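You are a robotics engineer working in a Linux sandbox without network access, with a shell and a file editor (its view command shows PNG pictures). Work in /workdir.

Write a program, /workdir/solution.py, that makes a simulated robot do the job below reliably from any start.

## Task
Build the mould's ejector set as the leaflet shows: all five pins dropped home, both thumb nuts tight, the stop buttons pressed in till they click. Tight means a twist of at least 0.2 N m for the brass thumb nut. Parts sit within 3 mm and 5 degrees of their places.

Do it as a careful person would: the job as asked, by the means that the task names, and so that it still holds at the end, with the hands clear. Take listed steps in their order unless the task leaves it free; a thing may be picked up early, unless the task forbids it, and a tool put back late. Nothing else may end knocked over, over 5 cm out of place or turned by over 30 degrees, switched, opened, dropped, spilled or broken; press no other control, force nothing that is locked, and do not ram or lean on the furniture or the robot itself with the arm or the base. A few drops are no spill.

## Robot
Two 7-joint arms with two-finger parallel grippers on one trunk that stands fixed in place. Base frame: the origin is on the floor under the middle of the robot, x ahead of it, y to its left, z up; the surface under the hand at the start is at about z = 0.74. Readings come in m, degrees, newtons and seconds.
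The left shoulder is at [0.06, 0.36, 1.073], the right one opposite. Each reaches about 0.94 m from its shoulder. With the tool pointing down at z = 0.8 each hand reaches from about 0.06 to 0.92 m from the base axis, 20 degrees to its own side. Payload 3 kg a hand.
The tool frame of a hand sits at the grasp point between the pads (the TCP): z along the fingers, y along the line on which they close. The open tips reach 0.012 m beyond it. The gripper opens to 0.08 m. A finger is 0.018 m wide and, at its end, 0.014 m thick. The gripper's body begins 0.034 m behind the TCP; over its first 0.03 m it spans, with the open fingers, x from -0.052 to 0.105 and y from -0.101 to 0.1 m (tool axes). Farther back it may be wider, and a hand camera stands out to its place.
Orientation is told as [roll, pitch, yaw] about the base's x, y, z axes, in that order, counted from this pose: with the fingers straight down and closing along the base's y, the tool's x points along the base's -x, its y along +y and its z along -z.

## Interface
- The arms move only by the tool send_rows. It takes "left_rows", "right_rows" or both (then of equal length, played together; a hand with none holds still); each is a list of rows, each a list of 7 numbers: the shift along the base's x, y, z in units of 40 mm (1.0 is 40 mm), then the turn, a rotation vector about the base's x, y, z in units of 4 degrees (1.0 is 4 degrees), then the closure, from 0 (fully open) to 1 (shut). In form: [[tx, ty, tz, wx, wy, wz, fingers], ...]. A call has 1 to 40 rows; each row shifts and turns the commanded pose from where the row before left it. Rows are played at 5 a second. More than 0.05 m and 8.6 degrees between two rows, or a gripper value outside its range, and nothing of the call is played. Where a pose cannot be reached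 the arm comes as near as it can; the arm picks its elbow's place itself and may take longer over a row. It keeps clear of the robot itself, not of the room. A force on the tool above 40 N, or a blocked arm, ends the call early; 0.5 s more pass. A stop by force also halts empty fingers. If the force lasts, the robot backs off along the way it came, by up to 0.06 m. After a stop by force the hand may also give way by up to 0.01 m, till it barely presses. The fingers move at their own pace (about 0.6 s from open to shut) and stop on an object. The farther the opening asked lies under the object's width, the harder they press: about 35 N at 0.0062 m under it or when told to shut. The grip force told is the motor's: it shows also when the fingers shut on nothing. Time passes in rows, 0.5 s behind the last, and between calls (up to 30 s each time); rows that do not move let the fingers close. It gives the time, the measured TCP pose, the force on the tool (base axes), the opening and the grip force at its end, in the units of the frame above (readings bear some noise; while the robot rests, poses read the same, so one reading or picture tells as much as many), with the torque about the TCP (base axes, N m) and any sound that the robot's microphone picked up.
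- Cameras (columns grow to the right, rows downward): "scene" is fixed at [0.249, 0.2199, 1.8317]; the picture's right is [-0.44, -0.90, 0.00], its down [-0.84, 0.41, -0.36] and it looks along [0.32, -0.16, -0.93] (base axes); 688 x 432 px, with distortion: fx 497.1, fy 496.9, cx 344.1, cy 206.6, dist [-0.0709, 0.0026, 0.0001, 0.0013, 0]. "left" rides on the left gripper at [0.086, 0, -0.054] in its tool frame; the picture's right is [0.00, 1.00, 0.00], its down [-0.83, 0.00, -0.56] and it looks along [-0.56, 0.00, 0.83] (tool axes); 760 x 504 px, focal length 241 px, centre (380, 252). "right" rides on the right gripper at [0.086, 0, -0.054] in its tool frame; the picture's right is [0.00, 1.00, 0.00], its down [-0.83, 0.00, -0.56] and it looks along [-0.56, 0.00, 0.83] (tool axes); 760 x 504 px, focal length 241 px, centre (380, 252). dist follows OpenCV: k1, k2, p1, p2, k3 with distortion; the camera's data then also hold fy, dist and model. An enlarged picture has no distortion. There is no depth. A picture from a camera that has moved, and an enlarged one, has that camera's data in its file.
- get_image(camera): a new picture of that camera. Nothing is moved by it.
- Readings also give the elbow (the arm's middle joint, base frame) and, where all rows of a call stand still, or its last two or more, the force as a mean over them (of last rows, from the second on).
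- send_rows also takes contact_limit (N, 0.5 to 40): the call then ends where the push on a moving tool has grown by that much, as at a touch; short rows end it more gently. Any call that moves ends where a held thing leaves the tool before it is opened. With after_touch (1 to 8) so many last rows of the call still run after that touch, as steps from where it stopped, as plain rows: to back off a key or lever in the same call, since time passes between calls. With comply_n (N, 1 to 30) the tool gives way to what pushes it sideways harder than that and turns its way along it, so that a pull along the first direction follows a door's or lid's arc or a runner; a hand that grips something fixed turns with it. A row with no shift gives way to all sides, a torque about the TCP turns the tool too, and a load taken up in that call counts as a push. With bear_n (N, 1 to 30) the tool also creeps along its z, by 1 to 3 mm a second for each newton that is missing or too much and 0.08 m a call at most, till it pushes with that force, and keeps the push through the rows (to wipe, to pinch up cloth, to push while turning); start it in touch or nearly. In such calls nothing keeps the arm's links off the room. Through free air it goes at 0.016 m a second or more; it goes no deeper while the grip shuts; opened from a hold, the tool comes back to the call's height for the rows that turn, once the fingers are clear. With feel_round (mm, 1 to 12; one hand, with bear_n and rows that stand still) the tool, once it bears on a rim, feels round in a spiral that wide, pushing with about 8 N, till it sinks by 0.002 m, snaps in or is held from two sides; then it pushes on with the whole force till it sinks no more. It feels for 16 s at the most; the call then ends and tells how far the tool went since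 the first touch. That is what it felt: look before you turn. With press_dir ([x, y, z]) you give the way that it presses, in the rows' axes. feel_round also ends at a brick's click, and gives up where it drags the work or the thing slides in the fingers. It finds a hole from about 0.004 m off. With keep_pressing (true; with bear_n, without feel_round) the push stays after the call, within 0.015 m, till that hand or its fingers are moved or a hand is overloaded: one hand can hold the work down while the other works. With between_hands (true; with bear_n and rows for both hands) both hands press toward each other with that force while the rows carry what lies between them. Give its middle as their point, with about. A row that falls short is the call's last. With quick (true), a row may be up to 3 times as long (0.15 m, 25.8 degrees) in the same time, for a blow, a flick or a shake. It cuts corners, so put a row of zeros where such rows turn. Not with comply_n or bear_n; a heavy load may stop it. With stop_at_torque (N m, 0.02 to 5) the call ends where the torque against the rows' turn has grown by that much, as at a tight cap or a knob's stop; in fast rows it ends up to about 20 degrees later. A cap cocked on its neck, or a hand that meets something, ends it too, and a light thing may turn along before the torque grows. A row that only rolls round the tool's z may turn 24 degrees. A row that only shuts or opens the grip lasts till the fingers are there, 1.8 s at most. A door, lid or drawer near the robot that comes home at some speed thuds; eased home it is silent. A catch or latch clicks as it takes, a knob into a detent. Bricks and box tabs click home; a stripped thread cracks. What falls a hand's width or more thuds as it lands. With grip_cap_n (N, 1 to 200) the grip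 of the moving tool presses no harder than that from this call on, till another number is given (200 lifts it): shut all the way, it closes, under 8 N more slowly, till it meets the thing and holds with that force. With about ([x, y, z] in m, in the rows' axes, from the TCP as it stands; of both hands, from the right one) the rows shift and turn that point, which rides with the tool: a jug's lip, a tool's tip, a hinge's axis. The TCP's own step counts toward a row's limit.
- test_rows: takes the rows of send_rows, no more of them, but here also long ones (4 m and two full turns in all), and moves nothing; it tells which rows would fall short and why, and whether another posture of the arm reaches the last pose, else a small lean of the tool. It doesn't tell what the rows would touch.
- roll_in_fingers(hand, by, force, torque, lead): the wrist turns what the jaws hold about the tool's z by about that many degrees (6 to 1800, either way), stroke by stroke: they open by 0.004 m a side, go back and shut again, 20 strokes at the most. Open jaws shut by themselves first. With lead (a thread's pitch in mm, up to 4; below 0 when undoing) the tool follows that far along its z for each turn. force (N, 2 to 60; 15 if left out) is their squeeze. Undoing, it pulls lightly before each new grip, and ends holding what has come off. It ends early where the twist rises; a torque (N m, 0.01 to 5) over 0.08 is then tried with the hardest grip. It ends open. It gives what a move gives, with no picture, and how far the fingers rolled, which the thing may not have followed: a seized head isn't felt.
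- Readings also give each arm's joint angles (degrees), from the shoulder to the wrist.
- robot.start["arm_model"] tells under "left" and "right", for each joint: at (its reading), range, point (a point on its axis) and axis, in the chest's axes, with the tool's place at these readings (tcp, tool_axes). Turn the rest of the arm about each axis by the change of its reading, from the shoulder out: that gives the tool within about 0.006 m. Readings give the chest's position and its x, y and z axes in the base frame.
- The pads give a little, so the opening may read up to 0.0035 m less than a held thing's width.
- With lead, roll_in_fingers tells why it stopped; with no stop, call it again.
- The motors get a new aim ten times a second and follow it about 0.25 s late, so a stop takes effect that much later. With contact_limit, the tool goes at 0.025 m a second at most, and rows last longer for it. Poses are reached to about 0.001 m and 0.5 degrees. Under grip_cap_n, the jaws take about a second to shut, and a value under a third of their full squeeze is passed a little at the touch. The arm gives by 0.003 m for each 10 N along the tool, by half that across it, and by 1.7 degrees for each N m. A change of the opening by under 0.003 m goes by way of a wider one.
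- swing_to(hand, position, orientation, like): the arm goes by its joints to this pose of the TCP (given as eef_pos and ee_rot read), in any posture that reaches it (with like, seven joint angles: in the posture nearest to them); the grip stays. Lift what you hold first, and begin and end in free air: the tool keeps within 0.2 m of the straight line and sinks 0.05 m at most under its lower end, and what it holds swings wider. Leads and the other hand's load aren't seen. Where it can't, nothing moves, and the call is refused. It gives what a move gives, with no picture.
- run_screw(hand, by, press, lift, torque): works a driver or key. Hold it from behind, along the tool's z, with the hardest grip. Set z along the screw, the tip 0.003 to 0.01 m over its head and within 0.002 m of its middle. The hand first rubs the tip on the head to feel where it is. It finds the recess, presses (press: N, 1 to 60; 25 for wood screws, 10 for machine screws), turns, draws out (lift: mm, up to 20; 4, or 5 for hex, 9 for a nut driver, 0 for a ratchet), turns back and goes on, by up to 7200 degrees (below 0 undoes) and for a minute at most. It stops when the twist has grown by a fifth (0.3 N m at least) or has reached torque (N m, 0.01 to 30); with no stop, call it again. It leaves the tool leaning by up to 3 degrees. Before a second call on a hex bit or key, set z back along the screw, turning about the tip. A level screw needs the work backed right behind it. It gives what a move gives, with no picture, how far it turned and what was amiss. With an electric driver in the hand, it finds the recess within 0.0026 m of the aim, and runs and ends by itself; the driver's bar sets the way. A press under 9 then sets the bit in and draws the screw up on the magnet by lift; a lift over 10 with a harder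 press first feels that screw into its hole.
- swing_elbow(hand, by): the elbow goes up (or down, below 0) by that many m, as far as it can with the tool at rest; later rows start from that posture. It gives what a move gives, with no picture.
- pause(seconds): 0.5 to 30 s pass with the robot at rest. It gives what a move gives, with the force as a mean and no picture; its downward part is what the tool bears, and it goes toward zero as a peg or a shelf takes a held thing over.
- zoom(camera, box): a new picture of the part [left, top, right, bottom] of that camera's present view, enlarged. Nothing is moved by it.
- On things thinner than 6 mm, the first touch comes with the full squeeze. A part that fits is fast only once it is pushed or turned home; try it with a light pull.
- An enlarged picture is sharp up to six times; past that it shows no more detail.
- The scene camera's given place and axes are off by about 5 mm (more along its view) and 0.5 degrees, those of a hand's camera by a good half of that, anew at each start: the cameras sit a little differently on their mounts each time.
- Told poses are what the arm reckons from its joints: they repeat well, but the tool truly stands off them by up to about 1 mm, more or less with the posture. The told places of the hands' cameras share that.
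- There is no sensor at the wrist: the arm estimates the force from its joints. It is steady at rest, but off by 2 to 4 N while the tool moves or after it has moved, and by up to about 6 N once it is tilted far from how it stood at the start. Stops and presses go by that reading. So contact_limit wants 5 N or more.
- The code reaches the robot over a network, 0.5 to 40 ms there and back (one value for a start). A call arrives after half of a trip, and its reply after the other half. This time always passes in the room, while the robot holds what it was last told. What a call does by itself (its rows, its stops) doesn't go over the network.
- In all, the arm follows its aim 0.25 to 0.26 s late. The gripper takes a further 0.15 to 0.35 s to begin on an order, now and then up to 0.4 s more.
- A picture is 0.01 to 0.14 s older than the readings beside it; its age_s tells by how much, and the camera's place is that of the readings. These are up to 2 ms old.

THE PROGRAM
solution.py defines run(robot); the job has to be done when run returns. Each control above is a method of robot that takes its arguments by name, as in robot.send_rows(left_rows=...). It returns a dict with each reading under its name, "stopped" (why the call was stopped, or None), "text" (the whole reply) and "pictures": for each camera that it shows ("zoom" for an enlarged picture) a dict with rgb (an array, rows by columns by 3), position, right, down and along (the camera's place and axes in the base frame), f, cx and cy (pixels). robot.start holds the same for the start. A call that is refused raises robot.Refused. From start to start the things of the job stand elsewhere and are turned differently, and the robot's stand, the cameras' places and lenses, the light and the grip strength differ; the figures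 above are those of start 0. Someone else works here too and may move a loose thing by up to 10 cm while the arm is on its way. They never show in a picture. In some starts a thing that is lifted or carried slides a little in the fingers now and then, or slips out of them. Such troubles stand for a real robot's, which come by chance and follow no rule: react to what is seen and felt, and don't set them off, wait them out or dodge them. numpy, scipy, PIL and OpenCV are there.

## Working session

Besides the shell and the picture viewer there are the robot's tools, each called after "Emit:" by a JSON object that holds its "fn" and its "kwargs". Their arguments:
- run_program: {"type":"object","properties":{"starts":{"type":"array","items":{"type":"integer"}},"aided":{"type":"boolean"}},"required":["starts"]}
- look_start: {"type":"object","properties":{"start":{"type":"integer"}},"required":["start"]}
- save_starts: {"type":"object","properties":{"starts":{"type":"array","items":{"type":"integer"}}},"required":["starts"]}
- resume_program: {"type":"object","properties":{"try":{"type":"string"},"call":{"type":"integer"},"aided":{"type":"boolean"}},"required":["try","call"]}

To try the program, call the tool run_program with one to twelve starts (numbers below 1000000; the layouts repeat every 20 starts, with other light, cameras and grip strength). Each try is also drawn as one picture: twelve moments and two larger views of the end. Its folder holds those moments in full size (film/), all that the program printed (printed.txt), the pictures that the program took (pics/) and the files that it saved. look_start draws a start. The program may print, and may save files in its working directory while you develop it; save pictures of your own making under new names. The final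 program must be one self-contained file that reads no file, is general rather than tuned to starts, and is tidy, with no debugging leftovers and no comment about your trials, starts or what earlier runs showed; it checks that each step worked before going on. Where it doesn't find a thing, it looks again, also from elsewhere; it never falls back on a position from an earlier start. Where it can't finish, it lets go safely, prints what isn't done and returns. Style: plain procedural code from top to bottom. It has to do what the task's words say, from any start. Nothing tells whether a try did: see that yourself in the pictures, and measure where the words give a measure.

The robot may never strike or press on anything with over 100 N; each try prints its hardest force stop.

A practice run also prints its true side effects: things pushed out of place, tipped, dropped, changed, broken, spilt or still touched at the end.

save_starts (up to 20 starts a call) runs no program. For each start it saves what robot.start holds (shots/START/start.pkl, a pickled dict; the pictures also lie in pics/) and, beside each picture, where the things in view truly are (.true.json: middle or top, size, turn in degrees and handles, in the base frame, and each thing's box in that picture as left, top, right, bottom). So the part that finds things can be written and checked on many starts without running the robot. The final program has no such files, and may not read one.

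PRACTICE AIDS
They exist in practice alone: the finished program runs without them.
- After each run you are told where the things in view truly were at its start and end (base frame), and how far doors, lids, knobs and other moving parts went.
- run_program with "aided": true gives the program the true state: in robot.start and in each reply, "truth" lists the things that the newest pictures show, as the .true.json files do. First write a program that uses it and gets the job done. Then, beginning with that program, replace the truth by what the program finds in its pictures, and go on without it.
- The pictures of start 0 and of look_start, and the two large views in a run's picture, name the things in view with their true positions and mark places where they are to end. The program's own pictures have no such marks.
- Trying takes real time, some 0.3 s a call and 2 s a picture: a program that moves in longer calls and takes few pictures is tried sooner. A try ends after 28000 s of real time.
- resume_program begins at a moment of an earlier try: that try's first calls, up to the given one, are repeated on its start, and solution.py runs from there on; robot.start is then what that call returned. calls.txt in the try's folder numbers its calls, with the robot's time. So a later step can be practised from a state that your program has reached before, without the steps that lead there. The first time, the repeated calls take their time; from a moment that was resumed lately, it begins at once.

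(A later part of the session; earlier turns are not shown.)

View /workdir/pics/m.png

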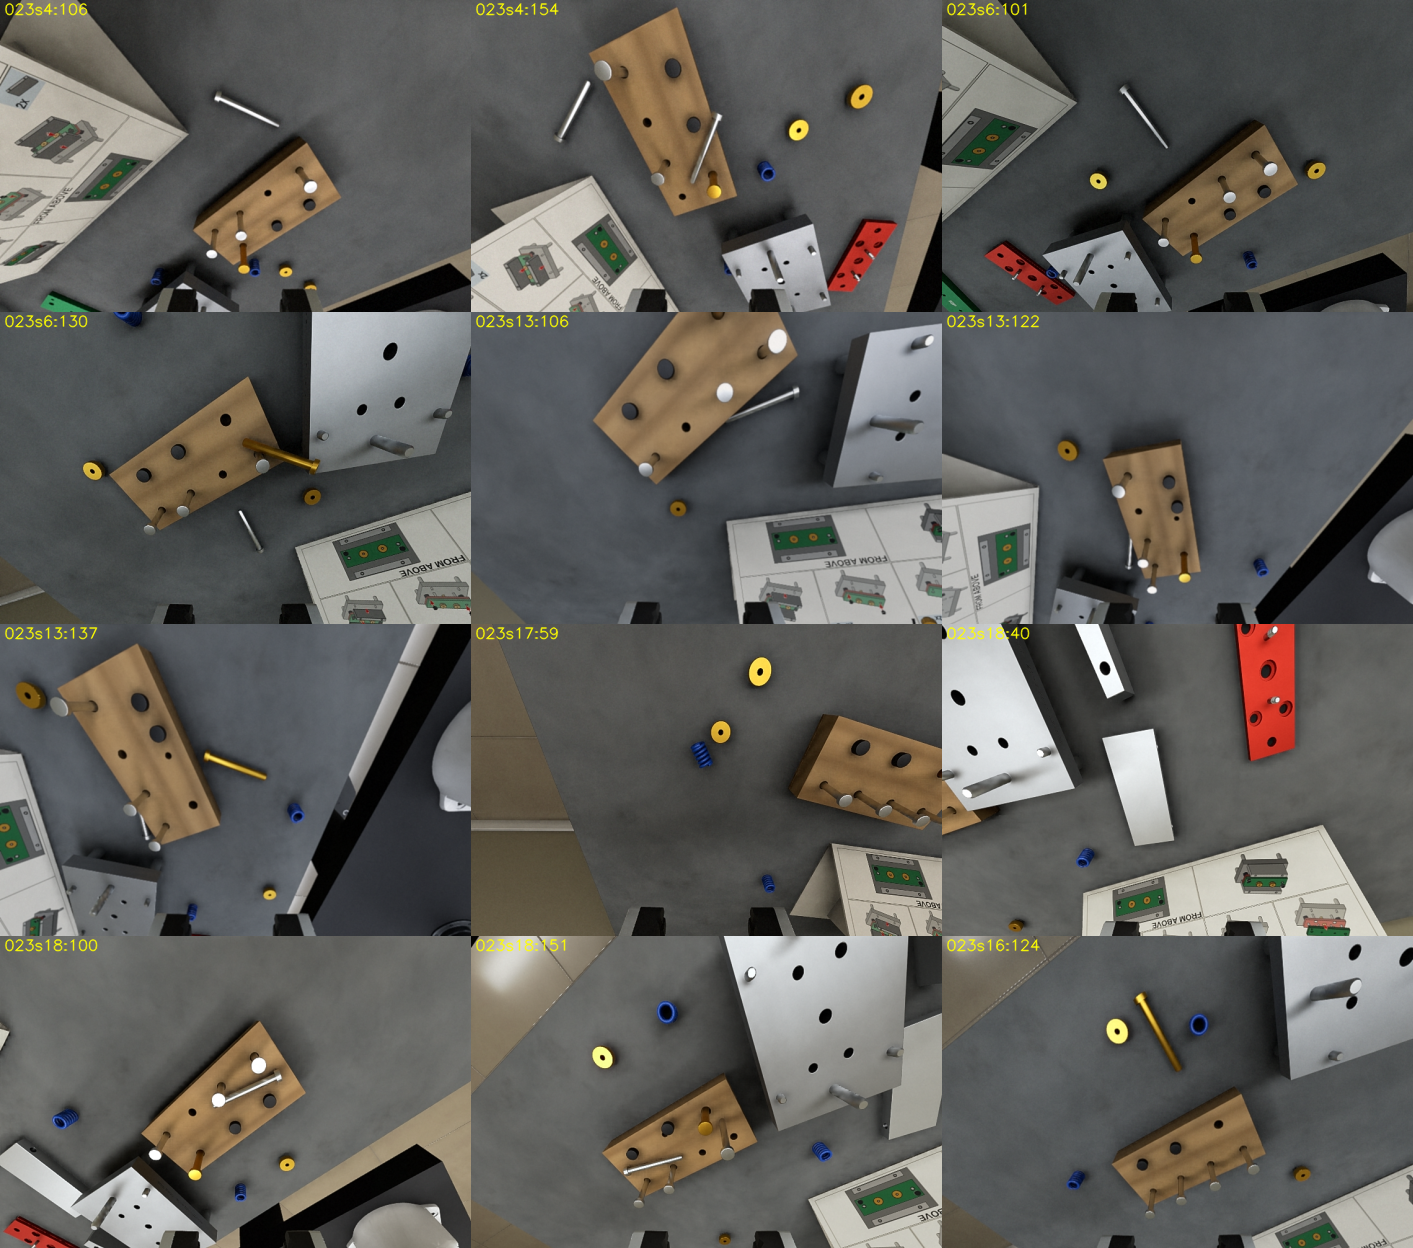

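```bash
cd /workdir; wc -l src/*.py; cat src/a_head.py src/b_hand.py
```

```text
  110 src/a_head.py
  253 src/b_hand.py
  420 src/c_see.py
  399 src/d_work.py
   86 src/z_dev.py
 1268 total
"""Builds the mould's ejector set: springs, red plate, pins, green plate, nuts, buttons, rails.

Lengths are in millimetres and angles in degrees. A part's frame lies at the middle of its
underside as it stands in the finished set, with x along its length. A hand's pose is
(x, y, z, roll, pitch, yaw), with the yaw counted on past 180 degrees as the wrist turns.
"""
import itertools
import re

import cv2
import numpy as np
from scipy.optimize import least_squares
from scipy.spatial.transform import Rotation

TABLE = 740.0
CORE_TOP = TABLE + 73
RED_TOP = CORE_TOP + 42
GREEN_TOP = RED_TOP + 12
POST_TOP = CORE_TOP + 53
STUD_TOP = RED_TOP + 23
RACK_TOP = TABLE + 40
NUT_TURN = 6 * 360.0

# Places on the core plate and on the pin block, in their own frames.
POSTS = [(70, 0), (-70, 0)]
STUDS = [(27, 0), (-27, 0)]
PIN_HOLES = [(40, 17), (40, -17), (-40, 17), (-40, -17)]
BUTTON_HOLES = [(73, -16.5), (-73, 16.5)]
RAIL_LINES = [(0, 55), (0, -55)]
DOWELS = [(55, 55), (-55, 55), (55, -55), (-55, -55)]
RACK_SLOTS = {"pin": [(-75, 25), (-25, 25), (25, 25), (75, 25)],
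              "sprue": [(-60, -25)], "button": [(5, -25), (60, -25)]}

# Length, width and height of the things that lie on the table, and how many there are.
SIZE = {"core": (190, 132, 73), "rack": (200, 96, 40), "red": (170, 54, 12), "green": (170, 54, 12),
        "rail": (150, 18, 62), "spring": (20, 20, 30), "nut": (25, 25, 15),
        "pin": (14, 14, 88), "sprue": (16, 16, 88), "button": (16, 16, 18), "leaflet": (420, 193, 265)}
COUNT = {"core": 1, "rack": 1, "red": 1, "green": 1, "rail": 2, "spring": 2, "nut": 2}

ROUND = ("spring", "nut", "pin", "sprue", "button")

# The build in the leaflet's order: each part and where its frame ends up on the core plate.
STEPS = ([("spring", (x, y, CORE_TOP)) for x, y in POSTS] + [("red", (0, 0, RED_TOP - 12))]
         + [("pin", (x, y, RED_TOP - 88)) for x, y in PIN_HOLES] + [("sprue", (0, 0, RED_TOP - 88))]
         + [("green", (0, 0, RED_TOP))] + [("nut", (x, y, GREEN_TOP)) for x, y in STUDS]
         + [("button", (x, y, GREEN_TOP - 9)) for x, y in BUTTON_HOLES]
         + [("rail", (x, y, CORE_TOP)) for x, y in RAIL_LINES])

# For each part: height of the grasp point over its frame, width held, opening to pick and to let go,
# the part that it is aimed by, and how far over its seat it first meets its guide and is let go.
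HANDLING = {"spring": dict(height=28, width=20, wide=38, loose=30, guide="core", entry=53, drop=0),
            "red": dict(height=29, width=60, wide=78, loose=72, guide="core", entry=23, drop=0),
            "pin": dict(height=73.5, width=8, wide=26, loose=22, guide="red", entry=88, drop=30),
            "sprue": dict(height=73.5, width=10, wide=28, loose=23, guide="red", entry=88, drop=30),
            "green": dict(height=15, width=54, wide=76, loose=66, guide="red", entry=23, drop=0),
            "nut": dict(height=17, width=25, wide=42, loose=36, guide="green", entry=11, drop=6),
            "button": dict(height=23.5, width=16, wide=32, loose=26, guide="green", entry=9, drop=0),
            "rail": dict(height=61, width=18, wide=40, loose=25, guide="core", entry=14, drop=0)}

HANDS = ("left", "right")
SIDE = {"left": 1, "right": -1}
DOWN = np.diag([-1.0, 1.0, -1.0, 1.0])
CAMERA_AT = np.array([86.0, 0.0, -54.0])
CAMERA_AXES = np.array([[0, 1, 0], [-0.8266, 0, -0.5628], [-0.5628, 0, 0.8266]])
LENS = {"f": 241.0, "cx": 380.0, "cy": 252.0}

world = {}


class Trouble(Exception):
    """A step cannot be finished."""


class Mishap(Exception):
    """One attempt at a step failed; it can be tried again."""


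# ---------------------------------------------------------------- frames

def frame(x, y, z, yaw=0.0, pitch=0.0, roll=0.0):
    out = np.eye(4)
    out[:3, :3] = Rotation.from_euler("xyz", [roll, pitch, yaw], degrees=True).as_matrix()
    out[:3, 3] = x, y, z
    return out


def apply(pose, points):
    return np.asarray(points, float) @ pose[:3, :3].T + pose[:3, 3]


def inverse(pose):
    return np.linalg.inv(pose)


def heading(pose):
    return np.degrees(np.arctan2(pose[1, 0], pose[0, 0]))


def wrap(angle, period=360.0):
    return (angle + period / 2) % period - period / 2


def distance(a, b):
    return float(np.hypot(a[0] - b[0], a[1] - b[1]))


def corners(low, high):
    return np.array(list(itertools.product(*zip(low, high))), float)


# ---------------------------------------------------------------- the hand and what is in its way

def hand_boxes(opening):
    """The hand as boxes in the tool's frame: pads, fingers, body, plug, camera and wrist."""
    half = opening / 2
    fingers = [(9, 14, -5, 12), (10.5, 19, -13, -5), (10.5, 25, -34, -13)]
    boxes = [((-x, min(s * half, s * (half + y)), z0), (x, max(s * half, s * (half + y)), z1))
             for x, y, z0, z1 in fingers for s in (-1, 1)]
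    return boxes + [((-22, -103, -50), (22, 103, -34)), ((-27, -103, -70), (27, 103, -50)),
                    ((-32, -103, -125), (32, 103, -70)), ((-52, -18, -82), (-27, 18, -44)),
                    ((72, -16, -84), (112, 16, -46)), ((27, -16, -100), (72, 16, -60)),
                    ((-55, -55, -290), (55, 55, -105))]


def box_points(low, high, step):
    """Points on the surface of a box."""
    axes = [np.linspace(a, b, int(np.ceil((b - a) / step)) + 1) for a, b in zip(low, high)]
    grid = np.stack(np.meshgrid(*axes), -1).reshape(-1, 3)
    return grid[(np.isclose(grid, low) | np.isclose(grid, high)).any(1)]


def hand_points(opening):
    steps = [5] * 2 + [7] * 4 + [9, 18, 35, 10, 10, 20, 40]
    return np.concatenate([box_points(*box, step) for box, step in zip(hand_boxes(opening), steps)])


def bounds(kind):
    length, width, height = SIZE[kind]
    return (-length / 2, -width / 2, 0), (length / 2, width / 2, height)


def columns(kind, pose):
    """A thing as upright columns: x, y, yaw, half length, half width, corner radius, top."""
    length, width, height = SIZE[kind]
    if pose[2, 2] < 0.95:
        body = apply(pose, corners(*bounds(kind)))
        middle, (a, b), yaw = cv2.minAreaRect(body[:, :2].astype(np.float32))
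        return [(*middle, yaw, a / 2, b / 2, 0, body[:, 2].max())]
    parts = [(0, 0, 0, 0, length / 2, height) if kind in ROUND else (0, 0, length / 2, width / 2, 0, height)]
    if kind == "leaflet":
        parts = [(0, 0, 214, 102 * (1 - k / 10), 0, 27 * (k + 1)) for k in range(10)]
    if kind == "core":
        parts += [(x, y, 0, 0, 5, POST_TOP - TABLE) for x, y in POSTS] + [(x, y, 0, 0, 4, 87) for x, y in DOWELS]
    if kind == "red":
        parts += [(x, y, 0, 0, 3, 35) for x, y in STUDS]
    return [(*apply(pose, (x, y, 0))[:2], heading(pose), a, b, r, pose[2, 3] + top) for x, y, a, b, r, top in parts]


def loose(kind):
    """The poses of the parts of a kind that still wait to be built in."""
    racked = [rack @ frame(x, y, 31 if kind == "button" else 6)
              for rack in world["things"]["rack"] for x, y in world["racked"].get(kind, [])]
    return world["things"].get(kind, []) + racked


def seat(place):
    return world["things"]["core"][0] @ frame(place[0], place[1], place[2] - TABLE)


def bodies():
    """Every thing known to be on the table or in the set, as (kind, pose)."""
    return ([(kind, pose) for kind in SIZE for pose in loose(kind)]
            + [(kind, seat(place)) for kind, place in world["built"]])


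def obstacles(but=None):
    found = [(500, 0, 0, 2000, 2000, 0, TABLE)]
    for kind, pose in bodies():
        if but is None or not np.allclose(pose, but):
            found += columns(kind, pose)
    return np.array(found, float)


def gaps(points, blocks):
    """The least distance of the points from each column; below zero if they reach into it."""
    result = np.full(len(blocks), 99.0)
    reach = np.hypot(blocks[:, 3], blocks[:, 4]) + blocks[:, 5] + 30
    low, high = points.min(0), points.max(0)
    near = ((blocks[:, :2] > low[:2] - reach[:, None]) & (blocks[:, :2] < high[:2] + reach[:, None])).all(1)
    for i in np.flatnonzero(near & (blocks[:, 6] > low[2] - 30)):
        x, y, yaw, a, b, radius, top = blocks[i]
        some = points[points[:, 2] < top + 30]
        cos, sin = np.cos(np.radians(yaw)), np.sin(np.radians(yaw))
        dx, dy = some[:, 0] - x, some[:, 1] - y
        u, v = abs(dx * cos + dy * sin) - a, abs(dy * cos - dx * sin) - b
        side = np.hypot(np.maximum(u, 0), np.maximum(v, 0)) + np.minimum(np.maximum(u, v), 0) - radius
        over = some[:, 2] - top
        result[i] = (np.hypot(np.maximum(side, 0), np.maximum(over, 0)) + np.minimum(np.maximum(side, over), 0)).min()
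    return result


def middle_yaw(hand, point):
    """The yaw at which the last wrist joint is in the middle of its range."""
    return np.degrees(np.arctan2(point[1] - 360 * SIDE[hand], point[0] - 60)) - 45 * SIDE[hand]


def pose_of(hand, tool):
    roll, pitch, yaw = Rotation.from_matrix((tool @ DOWN)[:3, :3]).as_euler("xyz", degrees=True)
    middle = middle_yaw(hand, tool[:3, 3])
    return np.array([*tool[:3, 3], middle + wrap(yaw - middle), pitch, roll])


def tool_of(pose):
    return frame(*pose) @ DOWN


def strain(hand, tool):
    """A cost for how near the arm comes to the end of its reach, its fold or its wrist's turn."""
    wrist = apply(tool, (0, 0, -207)) - (60, 360 * SIDE[hand], 1073)
    along = wrist @ tool[:3, 2]
    stretch = np.hypot(np.sqrt(max(wrist @ wrist - along ** 2, 0)) - 88, along)
    twist = abs(pose_of(hand, tool)[3] - middle_yaw(hand, tool[:3, 3]))
    fold = np.hypot(wrist[0], wrist[1]) - 88 * abs(tool[2, 2])
    if stretch > 716 or twist > 145 or fold < 195:
        return np.inf
    return (max(stretch - 660, 0) / 15) ** 2 + (max(twist - 100, 0) / 15) ** 2 + (max(230 - fold, 0) / 8) ** 2


def pose_cost(hand, tool, points, blocks):
    """A cost for a pose of the hand: infinite if it cannot be taken, small if there is room all round."""
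    cost = strain(hand, tool)
    if cost < np.inf:
        room = gaps(apply(tool, points), blocks)
        cost = np.inf if room.min() < 1 else cost + (np.maximum(14 - room[1:], 0) ** 2).sum() / 6
    return cost


# ---------------------------------------------------------------- moving

def tool_now(hand):
    reading = world["reading"]
    roll, pitch, yaw = reading[hand + "_ee_rot"]
    return tool_of([*(1000 * np.array(reading[hand + "_eef_pos"])), yaw, pitch, roll])


def pose_now(hand):
    return pose_of(hand, tool_now(hand))


def opening_now(hand):
    return 1000 * world["reading"][hand + "_width"]


def rows_along(hand, poses, step, turn):
    """Rows that lead through the poses in straight lines, with a short rest at each."""
    rows, closure = [], world["closure"][hand]
    for a, b in zip(poses, poses[1:]):
        count = int(np.ceil(max(np.linalg.norm(b[:3] - a[:3]) / step, abs(b[3:] - a[3:]).sum() / turn, 1e-3)))
        tools = [tool_of(a + (b - a) * k / count) for k in range(count + 1)]
        for last, tool in zip(tools, tools[1:]):
            spin = Rotation.from_matrix(tool[:3, :3] @ last[:3, :3].T).as_rotvec(degrees=True)
            rows.append([*((tool[:3, 3] - last[:3, 3]) / 40).tolist(), *(spin / 4).tolist(), closure])
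        rows.append([0.0] * 6 + [closure])
    return rows


def play(hand, rows, **options):
    """Sends rows; says whether they ran to their end. A part that leaves the fingers is a mishap."""
    for first in range(0, len(rows), 40):
        reply = world["robot"].send_rows(**{hand + "_rows": rows[first:first + 40]}, **options)
        world["reading"] = reply
        world["heard"] += re.findall(r"snap|click|pop", " ".join(re.findall(r"heard:.*", reply["text"])))
        held = world["held"]
        if held and held["hand"] == hand and ("left the tool" in reply["text"] or opening_now(hand) < held["width"] - 4):
            world["held"] = None
            raise Mishap("the %s slipped out of the fingers" % held["kind"])
        if reply["stopped"]:
            return False
    return True


def stay(hand, count, **options):
    return play(hand, [[0.0] * 6 + [world["closure"][hand]]] * count, **options)


def glide(hand, *poses, step=36, turn=8, **options):
    return play(hand, rows_along(hand, [pose_now(hand), *poses], step, turn), **options)


def raised(pose, z):
    return np.array([pose[0], pose[1], z, *pose[3:]])


def set_opening(hand, opening):
    world["closure"][hand] = float(np.clip(1 - opening / 80, 0, 1))
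    stay(hand, 2)


def settle(hand, pose, tip=(0, 0, 0), within=0.3):
    """Nudges the hand until a point that rides with it is where this pose puts it."""
    for _ in range(5):
        now = pose_now(hand)
        miss = apply(tool_of(pose), tip) - apply(tool_now(hand), tip)
        if np.hypot(miss[0], miss[1]) < within:
            break
        glide(hand, now + [*(0.7 * miss), *(0.5 * (pose - now)[3:] * (abs(pose - now)[3:] > 0.3))])


def carried_points(hand):
    points = hand_points(max(opening_now(hand), 80 * (1 - world["closure"][hand])))
    held = world["held"]
    if held and held["hand"] == hand:
        points = np.r_[points, apply(held["grip"], box_points(*bounds(held["kind"]), 9))]
    return points


def route(hand, start, goal):
    """Poses that lead up, across over everything in the way, and down to the goal."""
    points, blocks = carried_points(hand), obstacles()
    count = int(max(distance(start, goal) / 15, abs(goal - start)[3:].sum() / 8)) + 2
    for z in np.arange(max(start[2], goal[2]), 1300, 20):
        across = np.linspace(raised(start, z), raised(goal, z), count)
        need = np.minimum(14, 4 + np.minimum(np.arange(count), np.arange(count)[::-1]) * 4)
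        if all(gaps(apply(tool_of(pose), points), blocks).min() >= least for pose, least in zip(across, need)):
            break
    return [pose for pose, wanted in ((raised(start, z), z > start[2] + 2), (raised(goal, z), z > goal[2] + 2), (goal, True))
            if wanted]


def clear_of_all(hand, pose):
    """The pose, raised till the hand and what it holds have room."""
    points, blocks = carried_points(hand), obstacles()
    while gaps(apply(tool_of(pose), points), blocks).min() < 10:
        pose = raised(pose, pose[2] + 5)
    return pose


def head_for(hand, goal):
    """Takes a hand through free air toward a pose, once the other is out of its way; says whether it got there."""
    if world["busy"] != hand:
        park(world["busy"])
        world["busy"] = hand
    glide(hand, *route(hand, pose_now(hand), goal))
    miss = abs(pose_now(hand) - goal)
    return miss[:3].max() < 4 and miss[3:].max() < 2


def travel(hand, goal):
    if not (head_for(hand, goal) or head_for(hand, goal)):
        raise Mishap("the %s hand did not get to its place" % hand)


def park(hand):
    goal = np.array([430, 520 * SIDE[hand], 1080, 0, 0, 0], float)
    glide(hand, *route(hand, pose_now(hand), goal))


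def in_reach(hand, *poses):
    """Asks the robot whether the hand can go through these poses from where it is."""
    rows = [row for row in rows_along(hand, [pose_now(hand), *poses], 150, 30) if any(row[:6])]
    return "fall short" not in world["robot"].test_rows(**{hand + "_rows": rows[:40]})["text"]
```

```bash
cd /workdir; cat src/c_see.py
```

```text
# ---------------------------------------------------------------- pictures

def camera_view(picture, tool, correction):
    """A picture's lens with its camera's true place and axes (rows: right, down, along)."""
    axes = CAMERA_AXES @ tool[:3, :3].T
    return {"f": picture["f"], "centre": np.array([picture["cx"], picture["cy"]]),
            "at": apply(tool, CAMERA_AT) + correction[:3] @ axes,
            "axes": Rotation.from_rotvec(correction[3:], degrees=True).as_matrix().T @ axes}


def project(view, points):
    local = (np.asarray(points, float) - view["at"]) @ view["axes"].T
    return view["centre"] + view["f"] * local[..., :2] / np.maximum(local[..., 2:], 1.0)


def sample(image, pixels):
    pixels = np.clip(pixels - 0.5, -9, 9999).astype(np.float32)
    return cv2.remap(image, pixels[..., 0], pixels[..., 1], cv2.INTER_LINEAR)


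def cover(mask, view, points):
    """Blanks out of a mask what a convex body hides."""
    hull = cv2.convexHull(np.clip(project(view, points), -5000, 5000).astype(np.int32))
    cv2.fillConvexPoly(mask, hull, 0)


def develop(hand, picture, tool, opening):
    """Makes a view of a picture: colours with the table as grey, and a mask of what the hand leaves free."""
    view = camera_view(picture, tool, world["correction"][hand])
    rgb = np.asarray(picture["rgb"], np.float32)
    if hand not in world["balance"]:
        grey = np.median(rgb[100:300, 150:610].reshape(-1, 3), axis=0)
        world["balance"][hand] = grey.mean() / grey
    free = np.ones(rgb.shape[:2], np.float32)
    for low, high in hand_boxes(opening)[:6] + [((-40, -110, -60), (20, 110, -33))]:
        cover(free, view, apply(tool, corners(low, high)))
    view.update(rgb=rgb * world["balance"][hand], free=cv2.erode(free, np.ones((7, 7))),
                raw=picture, tool=tool)
    return view


def look(hand, points=None):
    """A new view from a hand's camera, enlarged to show these points if any are given."""
    tool = tool_now(hand)
    if points is None:
        picture = world["robot"].get_image(camera=hand)["pictures"][hand]
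    else:
        whole = camera_view(LENS, tool, world["correction"][hand])
        pixels = np.clip(project(whole, points), 0, (760, 480))
        half = np.array([380, 252]) * np.clip((np.ptp(pixels, axis=0) / (760, 504)).max() + 0.03, 1 / 6, 0.99)
        middle = np.clip((pixels.min(0) + pixels.max(0)) / 2, half, (760, 504) - half)
        box = [int(round(v)) for v in (*(middle - half), *(middle + half))]
        picture = world["robot"].zoom(camera=hand, box=box)["pictures"]["zoom"]
    return develop(hand, picture, tool, opening_now(hand))


def around(kind, pose, margin):
    """The corners of a thing's box, grown sideways by a margin."""
    low, high = bounds(kind)
    return apply(pose, corners(np.subtract(low, (margin, margin, 0)), np.add(high, (margin, margin, 0))))


def hides(view, body, point):
    """Whether a convex body covers a point in this view."""
    hull = cv2.convexHull(project(view, body).astype(np.float32))
    return cv2.pointPolygonTest(hull, tuple(project(view, point).tolist()), False) >= 0


def leaflet_corners(pose):
    return apply(pose, [(x, y, z) for x in (-214, 214) for y, z in ((-100, 0), (100, 0), (0, 268))])


def overhead(view, z, step):
    """The view as seen from straight above on the plane at height z: colours, mask, and x, y of each pixel."""
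    height, width = view["free"].shape
    rays = np.array([[u, v, 0] for u in (0, width) for v in (0, height)], float)
    rays = ((rays - [*view["centre"], -view["f"]]) @ view["axes"])
    rays /= np.maximum(-rays[:, 2:], 1e-3)
    drop = view["at"][2] - z
    seen = view["at"][:2] + drop * rays[:, :2]
    low = np.maximum.reduce([seen.min(0), view["at"][:2] - 1.1 * drop, [150, -700]])
    high = np.minimum.reduce([seen.max(0), view["at"][:2] + 1.1 * drop, [1000, 700]])
    high = np.maximum(high, low + 20 * step)
    grid = np.stack(np.meshgrid(np.arange(low[0], high[0], step), np.arange(low[1], high[1], step), [z]), -1)[:, :, 0]
    free = view["free"].copy()
    for leaflet in world["things"]["leaflet"]:
        cover(free, view, leaflet_corners(leaflet))
    pixels = project(view, grid)
    return sample(view["rgb"], pixels), sample(free, pixels) > 0.99, grid[..., :2]


def in_sight(view, points):
    pixels = project(view, np.reshape(points, (1, -1, 3)))
    return sample(view["free"], pixels)[0] > 0.99


def coloured(rgb, kind):
    """Mask of the pixels that have the colour of this kind of thing."""
    hue, saturation, value = cv2.split(cv2.cvtColor(cv2.GaussianBlur(rgb, (0, 0), 0.8), cv2.COLOR_RGB2HSV))
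    middle, spread, least = {"red": (2, 15, 0.5), "green": (142, 30, 0.35), "spring": (228, 22, 0.45),
                             "rack": (35, 14, 0.36), "nut": (44, 17, 0.48)}[kind]
    return (abs(wrap(hue - middle)) < spread) & (saturation > least) & (value * saturation > 12)


def channel(view, kind):
    """The grey picture in which this kind of thing stands out bright."""
    weights = {"red": (1, -0.5, -0.5), "green": (-1, 1, 0), "spring": (-1, 0, 1), "rack": (1, 0, -1),
               "nut": (0.7, 0.3, -1)}.get(kind, (0.3, 0.4, 0.3))
    return view["rgb"] @ np.array(weights, np.float32)


# ---------------------------------------------------------------- finding things roughly

def blobs(view, kind, z, step=1.0):
    """Patches of a kind's colour on the plane at height z: (middle, length, width, yaw, area, whole in view)."""
    rgb, free, grid = overhead(view, z, step)
    mask = (coloured(rgb, kind) & free).astype(np.uint8)
    mask = cv2.morphologyEx(mask, cv2.MORPH_CLOSE, np.ones((3, 3), np.uint8))
    inner = cv2.erode(free.astype(np.uint8), np.ones((5, 5), np.uint8), borderValue=0)
    found = []
    for outline in cv2.findContours(mask, cv2.RETR_EXTERNAL, cv2.CHAIN_APPROX_NONE)[0]:
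        area = cv2.contourArea(outline) * step ** 2
        if area > 100:
            middle, (a, b), angle = cv2.minAreaRect(outline)
            whole = inner[outline[:, 0, 1], outline[:, 0, 0]].all()
            found.append((grid[0, 0] + step * np.array(middle), step * max(a, b), step * min(a, b),
                          angle if a >= b else angle + 90, area, whole))
    return found


def find_slabs(view, kind, base=TABLE):
    """Plates and the pin block, by their colour and size."""
    length, width, height = SIZE[kind]
    slack = 45 if kind == "rack" else 20
    return [frame(*middle, base, yaw) for middle, long, wide, yaw, area, whole in blobs(view, kind, base + height - 6)
            if whole and -8 < long - length < slack and -8 < wide - width < slack and area > 0.75 * length * width]


def find_springs(view):
    return [frame(*middle, TABLE) for middle, long, wide, _, area, whole in blobs(view, "spring", TABLE + 15)
            if whole and 15 < wide < 28 and long < 60 and area > 200]


def find_nuts(view):
    """Brass discs of a nut's size with little of that colour round them."""
    rgb, free, grid = overhead(view, TABLE + 12, 1.0)
    brass = coloured(rgb, "nut").astype(np.float32)
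    radius = np.hypot(*np.mgrid[-21:22, -21:22])
    ring, around = (radius > 5) & (radius < 11.5), (radius > 17) & (radius < 21)
    score = cv2.filter2D(brass, -1, ring / ring.sum() - 1.5 * around / around.sum())
    score = cv2.GaussianBlur(score, (0, 0), 1.5) * cv2.erode(free.astype(np.uint8), np.ones((27, 27), np.uint8), borderValue=0)
    found = [frame(*grid[i, j], TABLE) for i, j in peaks(score, 0.6, 21)]
    return found


def peaks(score, least, apart):
    tops = np.argwhere((score >= cv2.dilate(score, np.ones((apart, apart), np.uint8))) & (score > least))
    kept = []
    for top in tops:
        if all(distance(top, other) > apart / 2 for other in kept):
            kept.append(top)
    return kept


def dark_spots(view, z):
    """Holes of about 10 mm in bare steel at height z."""
    rgb, free, grid = overhead(view, z, 1.0)
    grey = cv2.GaussianBlur(rgb.mean(2), (0, 0), 1.3)
    plain = cv2.GaussianBlur(rgb.min(2) / (rgb.max(2) + 1), (0, 0), 1.3) > 0.7
    steel = grey * plain * free
    around = np.min([np.roll(steel, (round(7 * np.cos(a)), round(7 * np.sin(a))), (0, 1))
                     for a in np.arange(8) * np.pi / 4], axis=0)
    score = cv2.GaussianBlur(np.maximum((around - grey) / (around + 10), 0) * free, (0, 0), 1.0)
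    return np.array([grid[i, j] for i, j in peaks(score, 0.17, 11)]).reshape(-1, 2)


def find_core(view):
    """The bare core plate, by the pattern of its five holes."""
    spots = dark_spots(view, CORE_TOP)
    pattern = [(x, y, 0) for x, y in PIN_HOLES + [(0, 0)]]
    best, least = [], 7.0
    for a, b in itertools.permutations(spots, 2):
        if abs(distance(a, b) - 87) < 4:
            for skew in (-23, 23):
                pose = frame(*(a + b) / 2, TABLE, np.degrees(np.arctan2(*(a - b)[::-1])) + skew)
                misses = np.linalg.norm(apply(pose, pattern)[:, None, :2] - spots, axis=2).min(1)
                if np.sort(misses)[:4].sum() < least:
                    best, least = [pose], np.sort(misses)[:4].sum()
    return best


def find_rails(view):
    """Standing rails: two holes with an even steel strip between them that stands out from its sides."""
    found = []
    grey = channel(view, "rail")
    for a, b in itertools.combinations(dark_spots(view, TABLE + 62), 2):
        if abs(distance(a, b) - 110) < 4:
            pose = frame(*(a + b) / 2, TABLE, np.degrees(np.arctan2(*(a - b)[::-1])))
            lines = [[(x, y, 62) for x in range(-44, 45, 4)] for y in (-14, -4, 4, 14)]
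            shade = np.log(sample(grey, project(view, apply(pose, lines))) + 5)
            steps = np.median(abs(shade[[1, 2]] - shade[[0, 3]]), axis=1)
            if abs(np.diff(shade[1:3])).max() < 0.16 and steps.max() > 0.25:
                found.append(pose)
    return found


def find_leaflet(views):
    """The leaflet's pose, from where its white face borders on darker ground."""
    along = [(x, -96.5, 0) for x in range(-200, 201, 25)]
    slope = np.array([0, 0.342, 0.940])
    sides = [[np.array([s * 210, -96.5, 0]) + k * slope for k in range(15, 280, 30)] for s in (-1, 1)]
    border = np.array(along + sides[0] + sides[1])
    inward = np.array([slope] * len(along) + [(1, 0, 0)] * len(sides[0]) + [(-1, 0, 0)] * len(sides[1]))
    shades = [np.log(cv2.GaussianBlur(view["rgb"].min(2), (0, 0), 1.0) + 10) for view in views]
    best = np.array([950.0, 0.0, -90.0])
    for span, step, gap in (((300, 420, 44), (12, 30, 4), 14), ((16, 40, 5), (3, 5, 1), 6)):
        axes = [np.arange(b - s, b + s + 0.1, d) for b, s, d in zip(best, span, step)]
        places = np.stack(np.meshgrid(axes[0], axes[1], [TABLE]), -1).reshape(-1, 1, 3)
        top = -np.inf
        for yaw in axes[2]:
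            score = 0
            for view, shade in zip(views, shades):
                inner, outer = (project(view, places + apply(frame(0, 0, 0, yaw), border + s * gap * inward)) for s in (1, -1))
                seen = sample(view["free"], inner) * sample(view["free"], outer) > 0.99
                score = score + (np.clip(sample(shade, inner) - sample(shade, outer), -0.6, 0.6) * seen).sum(1)
            if score.max() > top:
                top, best = score.max(), np.array([*places[score.argmax(), 0, :2], yaw])
    return frame(best[0], best[1], TABLE, best[2]), top


def find(view, kind):
    """The poses of the things of a kind that stand loose in this view."""
    if kind in ("red", "green", "rack"):
        found = find_slabs(view, kind)
    else:
        found = {"core": find_core, "rail": find_rails, "spring": find_springs, "nut": find_nuts}[kind](view)
    if kind in ("core", "rack"):
        return found
    fixed = [around(name, pose, 2) for name, pose in bodies() if name in ("core", "rack", "sprue")]
    fixed += [around(name, seat(place), 2) for name, place in world["built"]]
    return [pose for pose in found if not any(hides(view, body, apply(pose, (0, 0, SIZE[kind][2]))) for body in fixed)]


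def turned_like(pose, other):
    """The same pose or its twin, half a turn round, whichever is nearer to another."""
    return pose if abs(wrap(heading(pose) - heading(other))) < 90 else pose @ frame(0, 0, 0, 180)


def buttons_in_front(view, rack):
    """The pin block's pose, turned so that the black buttons are where its frame has them."""
    twins = [rack, rack @ frame(0, 0, 0, 180)]
    spots = [(x + dx, y + dy, 49) for x, y in RACK_SLOTS["button"] for dx in range(-12, 13, 3) for dy in range(-12, 13, 3)]
    dark = [np.sort(sample(view["rgb"][..., 0].copy(), project(view, [apply(twin, spots)]))[0])[:30].mean() for twin in twins]
    return twins[int(np.argmin(dark))]


def notice(view, kinds=tuple(COUNT)):
    """Brings what is known of the loose things up to date with a view."""
    for kind in kinds:
        known, found = world["things"][kind], find(view, kind)
        if kind == "core" and known:
            continue
        if kind == "rack":
            found = [pose for pose, share in (fit(view, kind, pose, (18, 18, 0, 4, 0, 0)) for pose in found) if share > 0.6]
            found = [turned_like(pose, known[0]) if known else buttons_in_front(view, pose) for pose in found]
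        others = [old for old in known if all(distance(old[:, 3], new[:, 3]) > 18 for new in found)]
        others.sort(key=lambda old: in_sight(view, around(kind, old, 5)).all())
        world["things"][kind] = (found + others)[:wanted(kind)]


def wanted(kind):
    """How many things of a kind should lie about."""
    held = world["held"]
    return COUNT[kind] - sum(name == kind for name, _ in world["built"]) - bool(held and held["kind"] == kind)


# ---------------------------------------------------------------- measuring things closely

def edges(kind, eye):
    """Points on a thing's edges as seen from eye (in its own frame), and the edges' directions there."""
    found = []
    facing = np.degrees(np.arctan2(eye[1], eye[0]))

    def line(a, b, count):
        a, b = np.array(a, float), np.array(b, float)
        found.extend((a + (b - a) * (k + 0.5) / count, (b - a) / np.linalg.norm(b - a)) for k in range(count))

    def rim(x, y, z, radius, count, middle=0.0, span=360.0):
        for angle in np.radians(middle + span * ((np.arange(count) + 0.5) / count - 0.5)):
            found.append(((x + radius * np.cos(angle), y + radius * np.sin(angle), z), (-np.sin(angle), np.cos(angle), 0)))

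    def flanks(radius, z0, z1, count):
        for side in (-1, 1):
            angle = np.radians(facing) + side * np.arccos(min(radius / max(np.hypot(eye[0], eye[1]), 1e-6), 1))
            line((radius * np.cos(angle), radius * np.sin(angle), z0), (radius * np.cos(angle), radius * np.sin(angle), z1), count)

    length, width, height = SIZE[kind]
    if kind in ("core", "rack", "red", "green", "rail"):
        outline = [(sx * length / 2, sy * width / 2, height) for sx, sy in ((1, 1), (-1, 1), (-1, -1), (1, -1), (1, 1))]
        for a, b in zip(outline, outline[1:]):
            line(a, b, max(10, int(distance(a, b) / 5)))
    holes = {"core": [(x, y, 4.7) for x, y in PIN_HOLES] + [(0, 0, 5.7)],
             "red": [(x, y, 7.7) for x, y in PIN_HOLES] + [(0, 0, 8.7)] + [(x, y, 5.5) for x, y in POSTS],
             "green": [(x, y, 5.4) for x, y in POSTS] + [(x, y, 3.5) for x, y in STUDS] + [(x, y, 3.2) for x, y in BUTTON_HOLES],
             "rail": [(55, 0, 4.6), (-55, 0, 4.6)], "nut": [(0, 0, 3.5)], "spring": [(0, 0, 6)]}
    for x, y, radius in holes.get(kind, []):
        rim(x, y, height, radius, 24)
    if kind in ROUND:
        rim(0, 0, height, length / 2, 40)
    if np.hypot(eye[0], eye[1]) > 0.45 * (eye[2] - height):
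        if kind == "spring":
            rim(0, 0, 0, 10, 16, facing, 150)
            flanks(10, 0, 30, 12)
        if kind == "nut":
            rim(0, 0, 5, 12.5, 16, facing, 150)
        if kind == "button":
            rim(0, 0, 9, 8, 24, facing, 160)
            rim(0, 0, 0, 2.2, 12, facing, 120)
            flanks(3, 1.5, 4, 5)
        if kind in ("pin", "sprue"):
            rim(0, 0, 82, length / 2, 16, facing, 160)
            rim(0, 0, 0.5, length / 2 - 3.5, 20, facing, 130)
            flanks(length / 2 - 3, 3, 70, 16)
    return np.array([point for point, _ in found], float), np.array([way for _, way in found], float)


def hole_pixel(view, point):
    """Where in the picture the middle of a dark hole near this point is, or None if it is not round and dark."""
    grey = view["rgb"].mean(2)
    offsets = np.stack(np.meshgrid(*[np.arange(-9, 9.1, 0.25)] * 2, [0]), -1)[:, :, 0]
    radius = np.linalg.norm(offsets, axis=2)
    for _ in range(4):
        patch = sample(grey, project(view, point + offsets))
        dark, bright = np.median(patch[radius < 2.5]), np.median(patch[(radius > 7) & (radius < 9)])
        weight = np.clip((0.7 * bright + 0.3 * dark - patch) / (0.4 * (bright - dark) + 1e-6), 0, 1) * (radius < 7.5)
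        if dark > 0.6 * bright or weight.sum() < 500:
            return None
        point = point + (weight[..., None] * offsets).sum((0, 1)) / weight.sum()
    return project(view, point) if weight[radius > 6.8].sum() < 10 else None


def slopes(view, blur):
    """The picture's gradients across and down for each colour, and the brightness to measure them by."""
    rgb = cv2.GaussianBlur(view["rgb"], (0, 0), blur)
    level = (cv2.GaussianBlur(rgb.max(2), (0, 0), 2 * blur) + 25) / (1.25 * np.hypot(blur, 1.0))
    return cv2.Sobel(rgb, cv2.CV_32F, 1, 0, ksize=1), cv2.Sobel(rgb, cv2.CV_32F, 0, 1, ksize=1), level


def steepness(gradients, pixels, normals):
    step = sample(gradients[0], pixels) * normals[..., :1] + sample(gradients[1], pixels) * normals[..., 1:]
    return np.linalg.norm(step, axis=-1)


def fit(view, kind, pose, spans, about=None, hidden=()):
    """Moves a thing's pose till its edges lie on the picture's; returns it and the share of edges met.

    spans says how far it may shift and turn (x, y, z, yaw, pitch, roll) in the frame `about`,
    which is its own unless given. Edges behind the hand or a body in `hidden` are left out.
    """
    about = pose if about is None else about
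    spans = np.array(spans, float)
    points, ways = edges(kind, apply(inverse(pose), view["at"]))
    if kind in RACK_SLOTS and pose[2, 2] > 0.95:
        shown = apply(pose, points)[:, 2] > RACK_TOP - 1
        points, ways = points[shown], ways[shown]
    local = apply(inverse(about) @ pose, points)
    way = project(view, apply(pose, points + 0.1 * ways)) - project(view, apply(pose, points))
    normals = way[:, ::-1] * (1, -1) / (np.linalg.norm(way, axis=1, keepdims=True) + 1e-9)
    per_mm = view["f"] / np.maximum((apply(pose, points) - view["at"]) @ view["axes"][2], 20)
    free = view["free"].copy()
    for body in hidden:
        cover(free, view, body)

    def pixels_at(shifts):
        turns = Rotation.from_euler("xyz", shifts[:, :2:-1], degrees=True).as_matrix()
        return project(view, apply(about, local @ turns.transpose(0, 2, 1) + shifts[:, None, :3]))

    lever = np.r_[1, 1, 1, [np.radians(np.linalg.norm(local, axis=1).max())] * 3]
    shift, reach = np.zeros(6), np.where(spans * lever > 1.5, spans, 0)
    while (reach * lever).max() > 1.0:
        step = max((reach * lever).max() / 8, 0.5)
        axes = [s + np.linspace(-r, r, 2 * int(np.ceil(r * k / step)) + 1) for s, r, k in zip(shift, reach, lever)]
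        shifts = np.stack(np.meshgrid(*axes), -1).reshape(-1, 6)
        gradients, scores = slopes(view, max(0.45 * step * np.median(per_mm), 0.8)), []
        for some in np.array_split(shifts, len(shifts) // 1000 + 1):
            pixels = pixels_at(some)
            strength = steepness(gradients, pixels, normals) / (sample(gradients[2], pixels) + 1e-6)
            scores.append(np.where(sample(free, pixels) > 0.99, strength / (strength + 0.2), 0.25).mean(1))
        shift = shifts[np.concatenate(scores).argmax()]
        reach = np.minimum(reach, 1.5 * step / lever) * (step > 0.6)

    gradients, movable, share = slopes(view, 0.9), spans > 0, 0.0
    for reach in (1.2, 0.7, 0.5):
        pixels = pixels_at(shift[None])[0]
        offsets = np.maximum(reach * per_mm, 2.0)[:, None] * np.linspace(-1, 1, 41)
        strength = steepness(gradients, pixels[:, None] + offsets[..., None] * normals[:, None], normals[:, None])
        strength /= sample(gradients[2], pixels[:, None]) + 1e-6
        best = strength.argmax(1)
        peak = strength.max(1)
        tops = np.maximum(strength - 0.8 * peak[:, None], 0) * (abs(np.arange(41) - best[:, None]) < 8) + 1e-12
        targets = pixels + ((tops * offsets).sum(1) / tops.sum(1))[:, None] * normals
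        visible = sample(free, pixels[None])[0] > 0.99
        met = visible & (best > 0) & (best < 40) & (peak > 0.1)
        if met.sum() < 12:
            return pose, 0.0

        def misses(values):
            shift[movable] = values
            return ((pixels_at(shift[None])[0] - targets) * normals).sum(1) / per_mm

        weights = met * peak / (peak + 0.15)
        solved = least_squares(lambda v: np.r_[weights * misses(v), 0.15 * v / spans[movable]], shift[movable],
                               loss="cauchy", f_scale=0.15)
        if (abs(solved.x) > 1.5 * spans[movable] + 1).any():
            return pose, 0.0
        close = met & (abs(misses(solved.x)) < np.maximum(0.3, 0.8 / per_mm))
        share = close.sum() / max(visible.sum(), 0.3 * len(points))
    return about @ frame(*shift) @ inverse(about) @ pose, share
```

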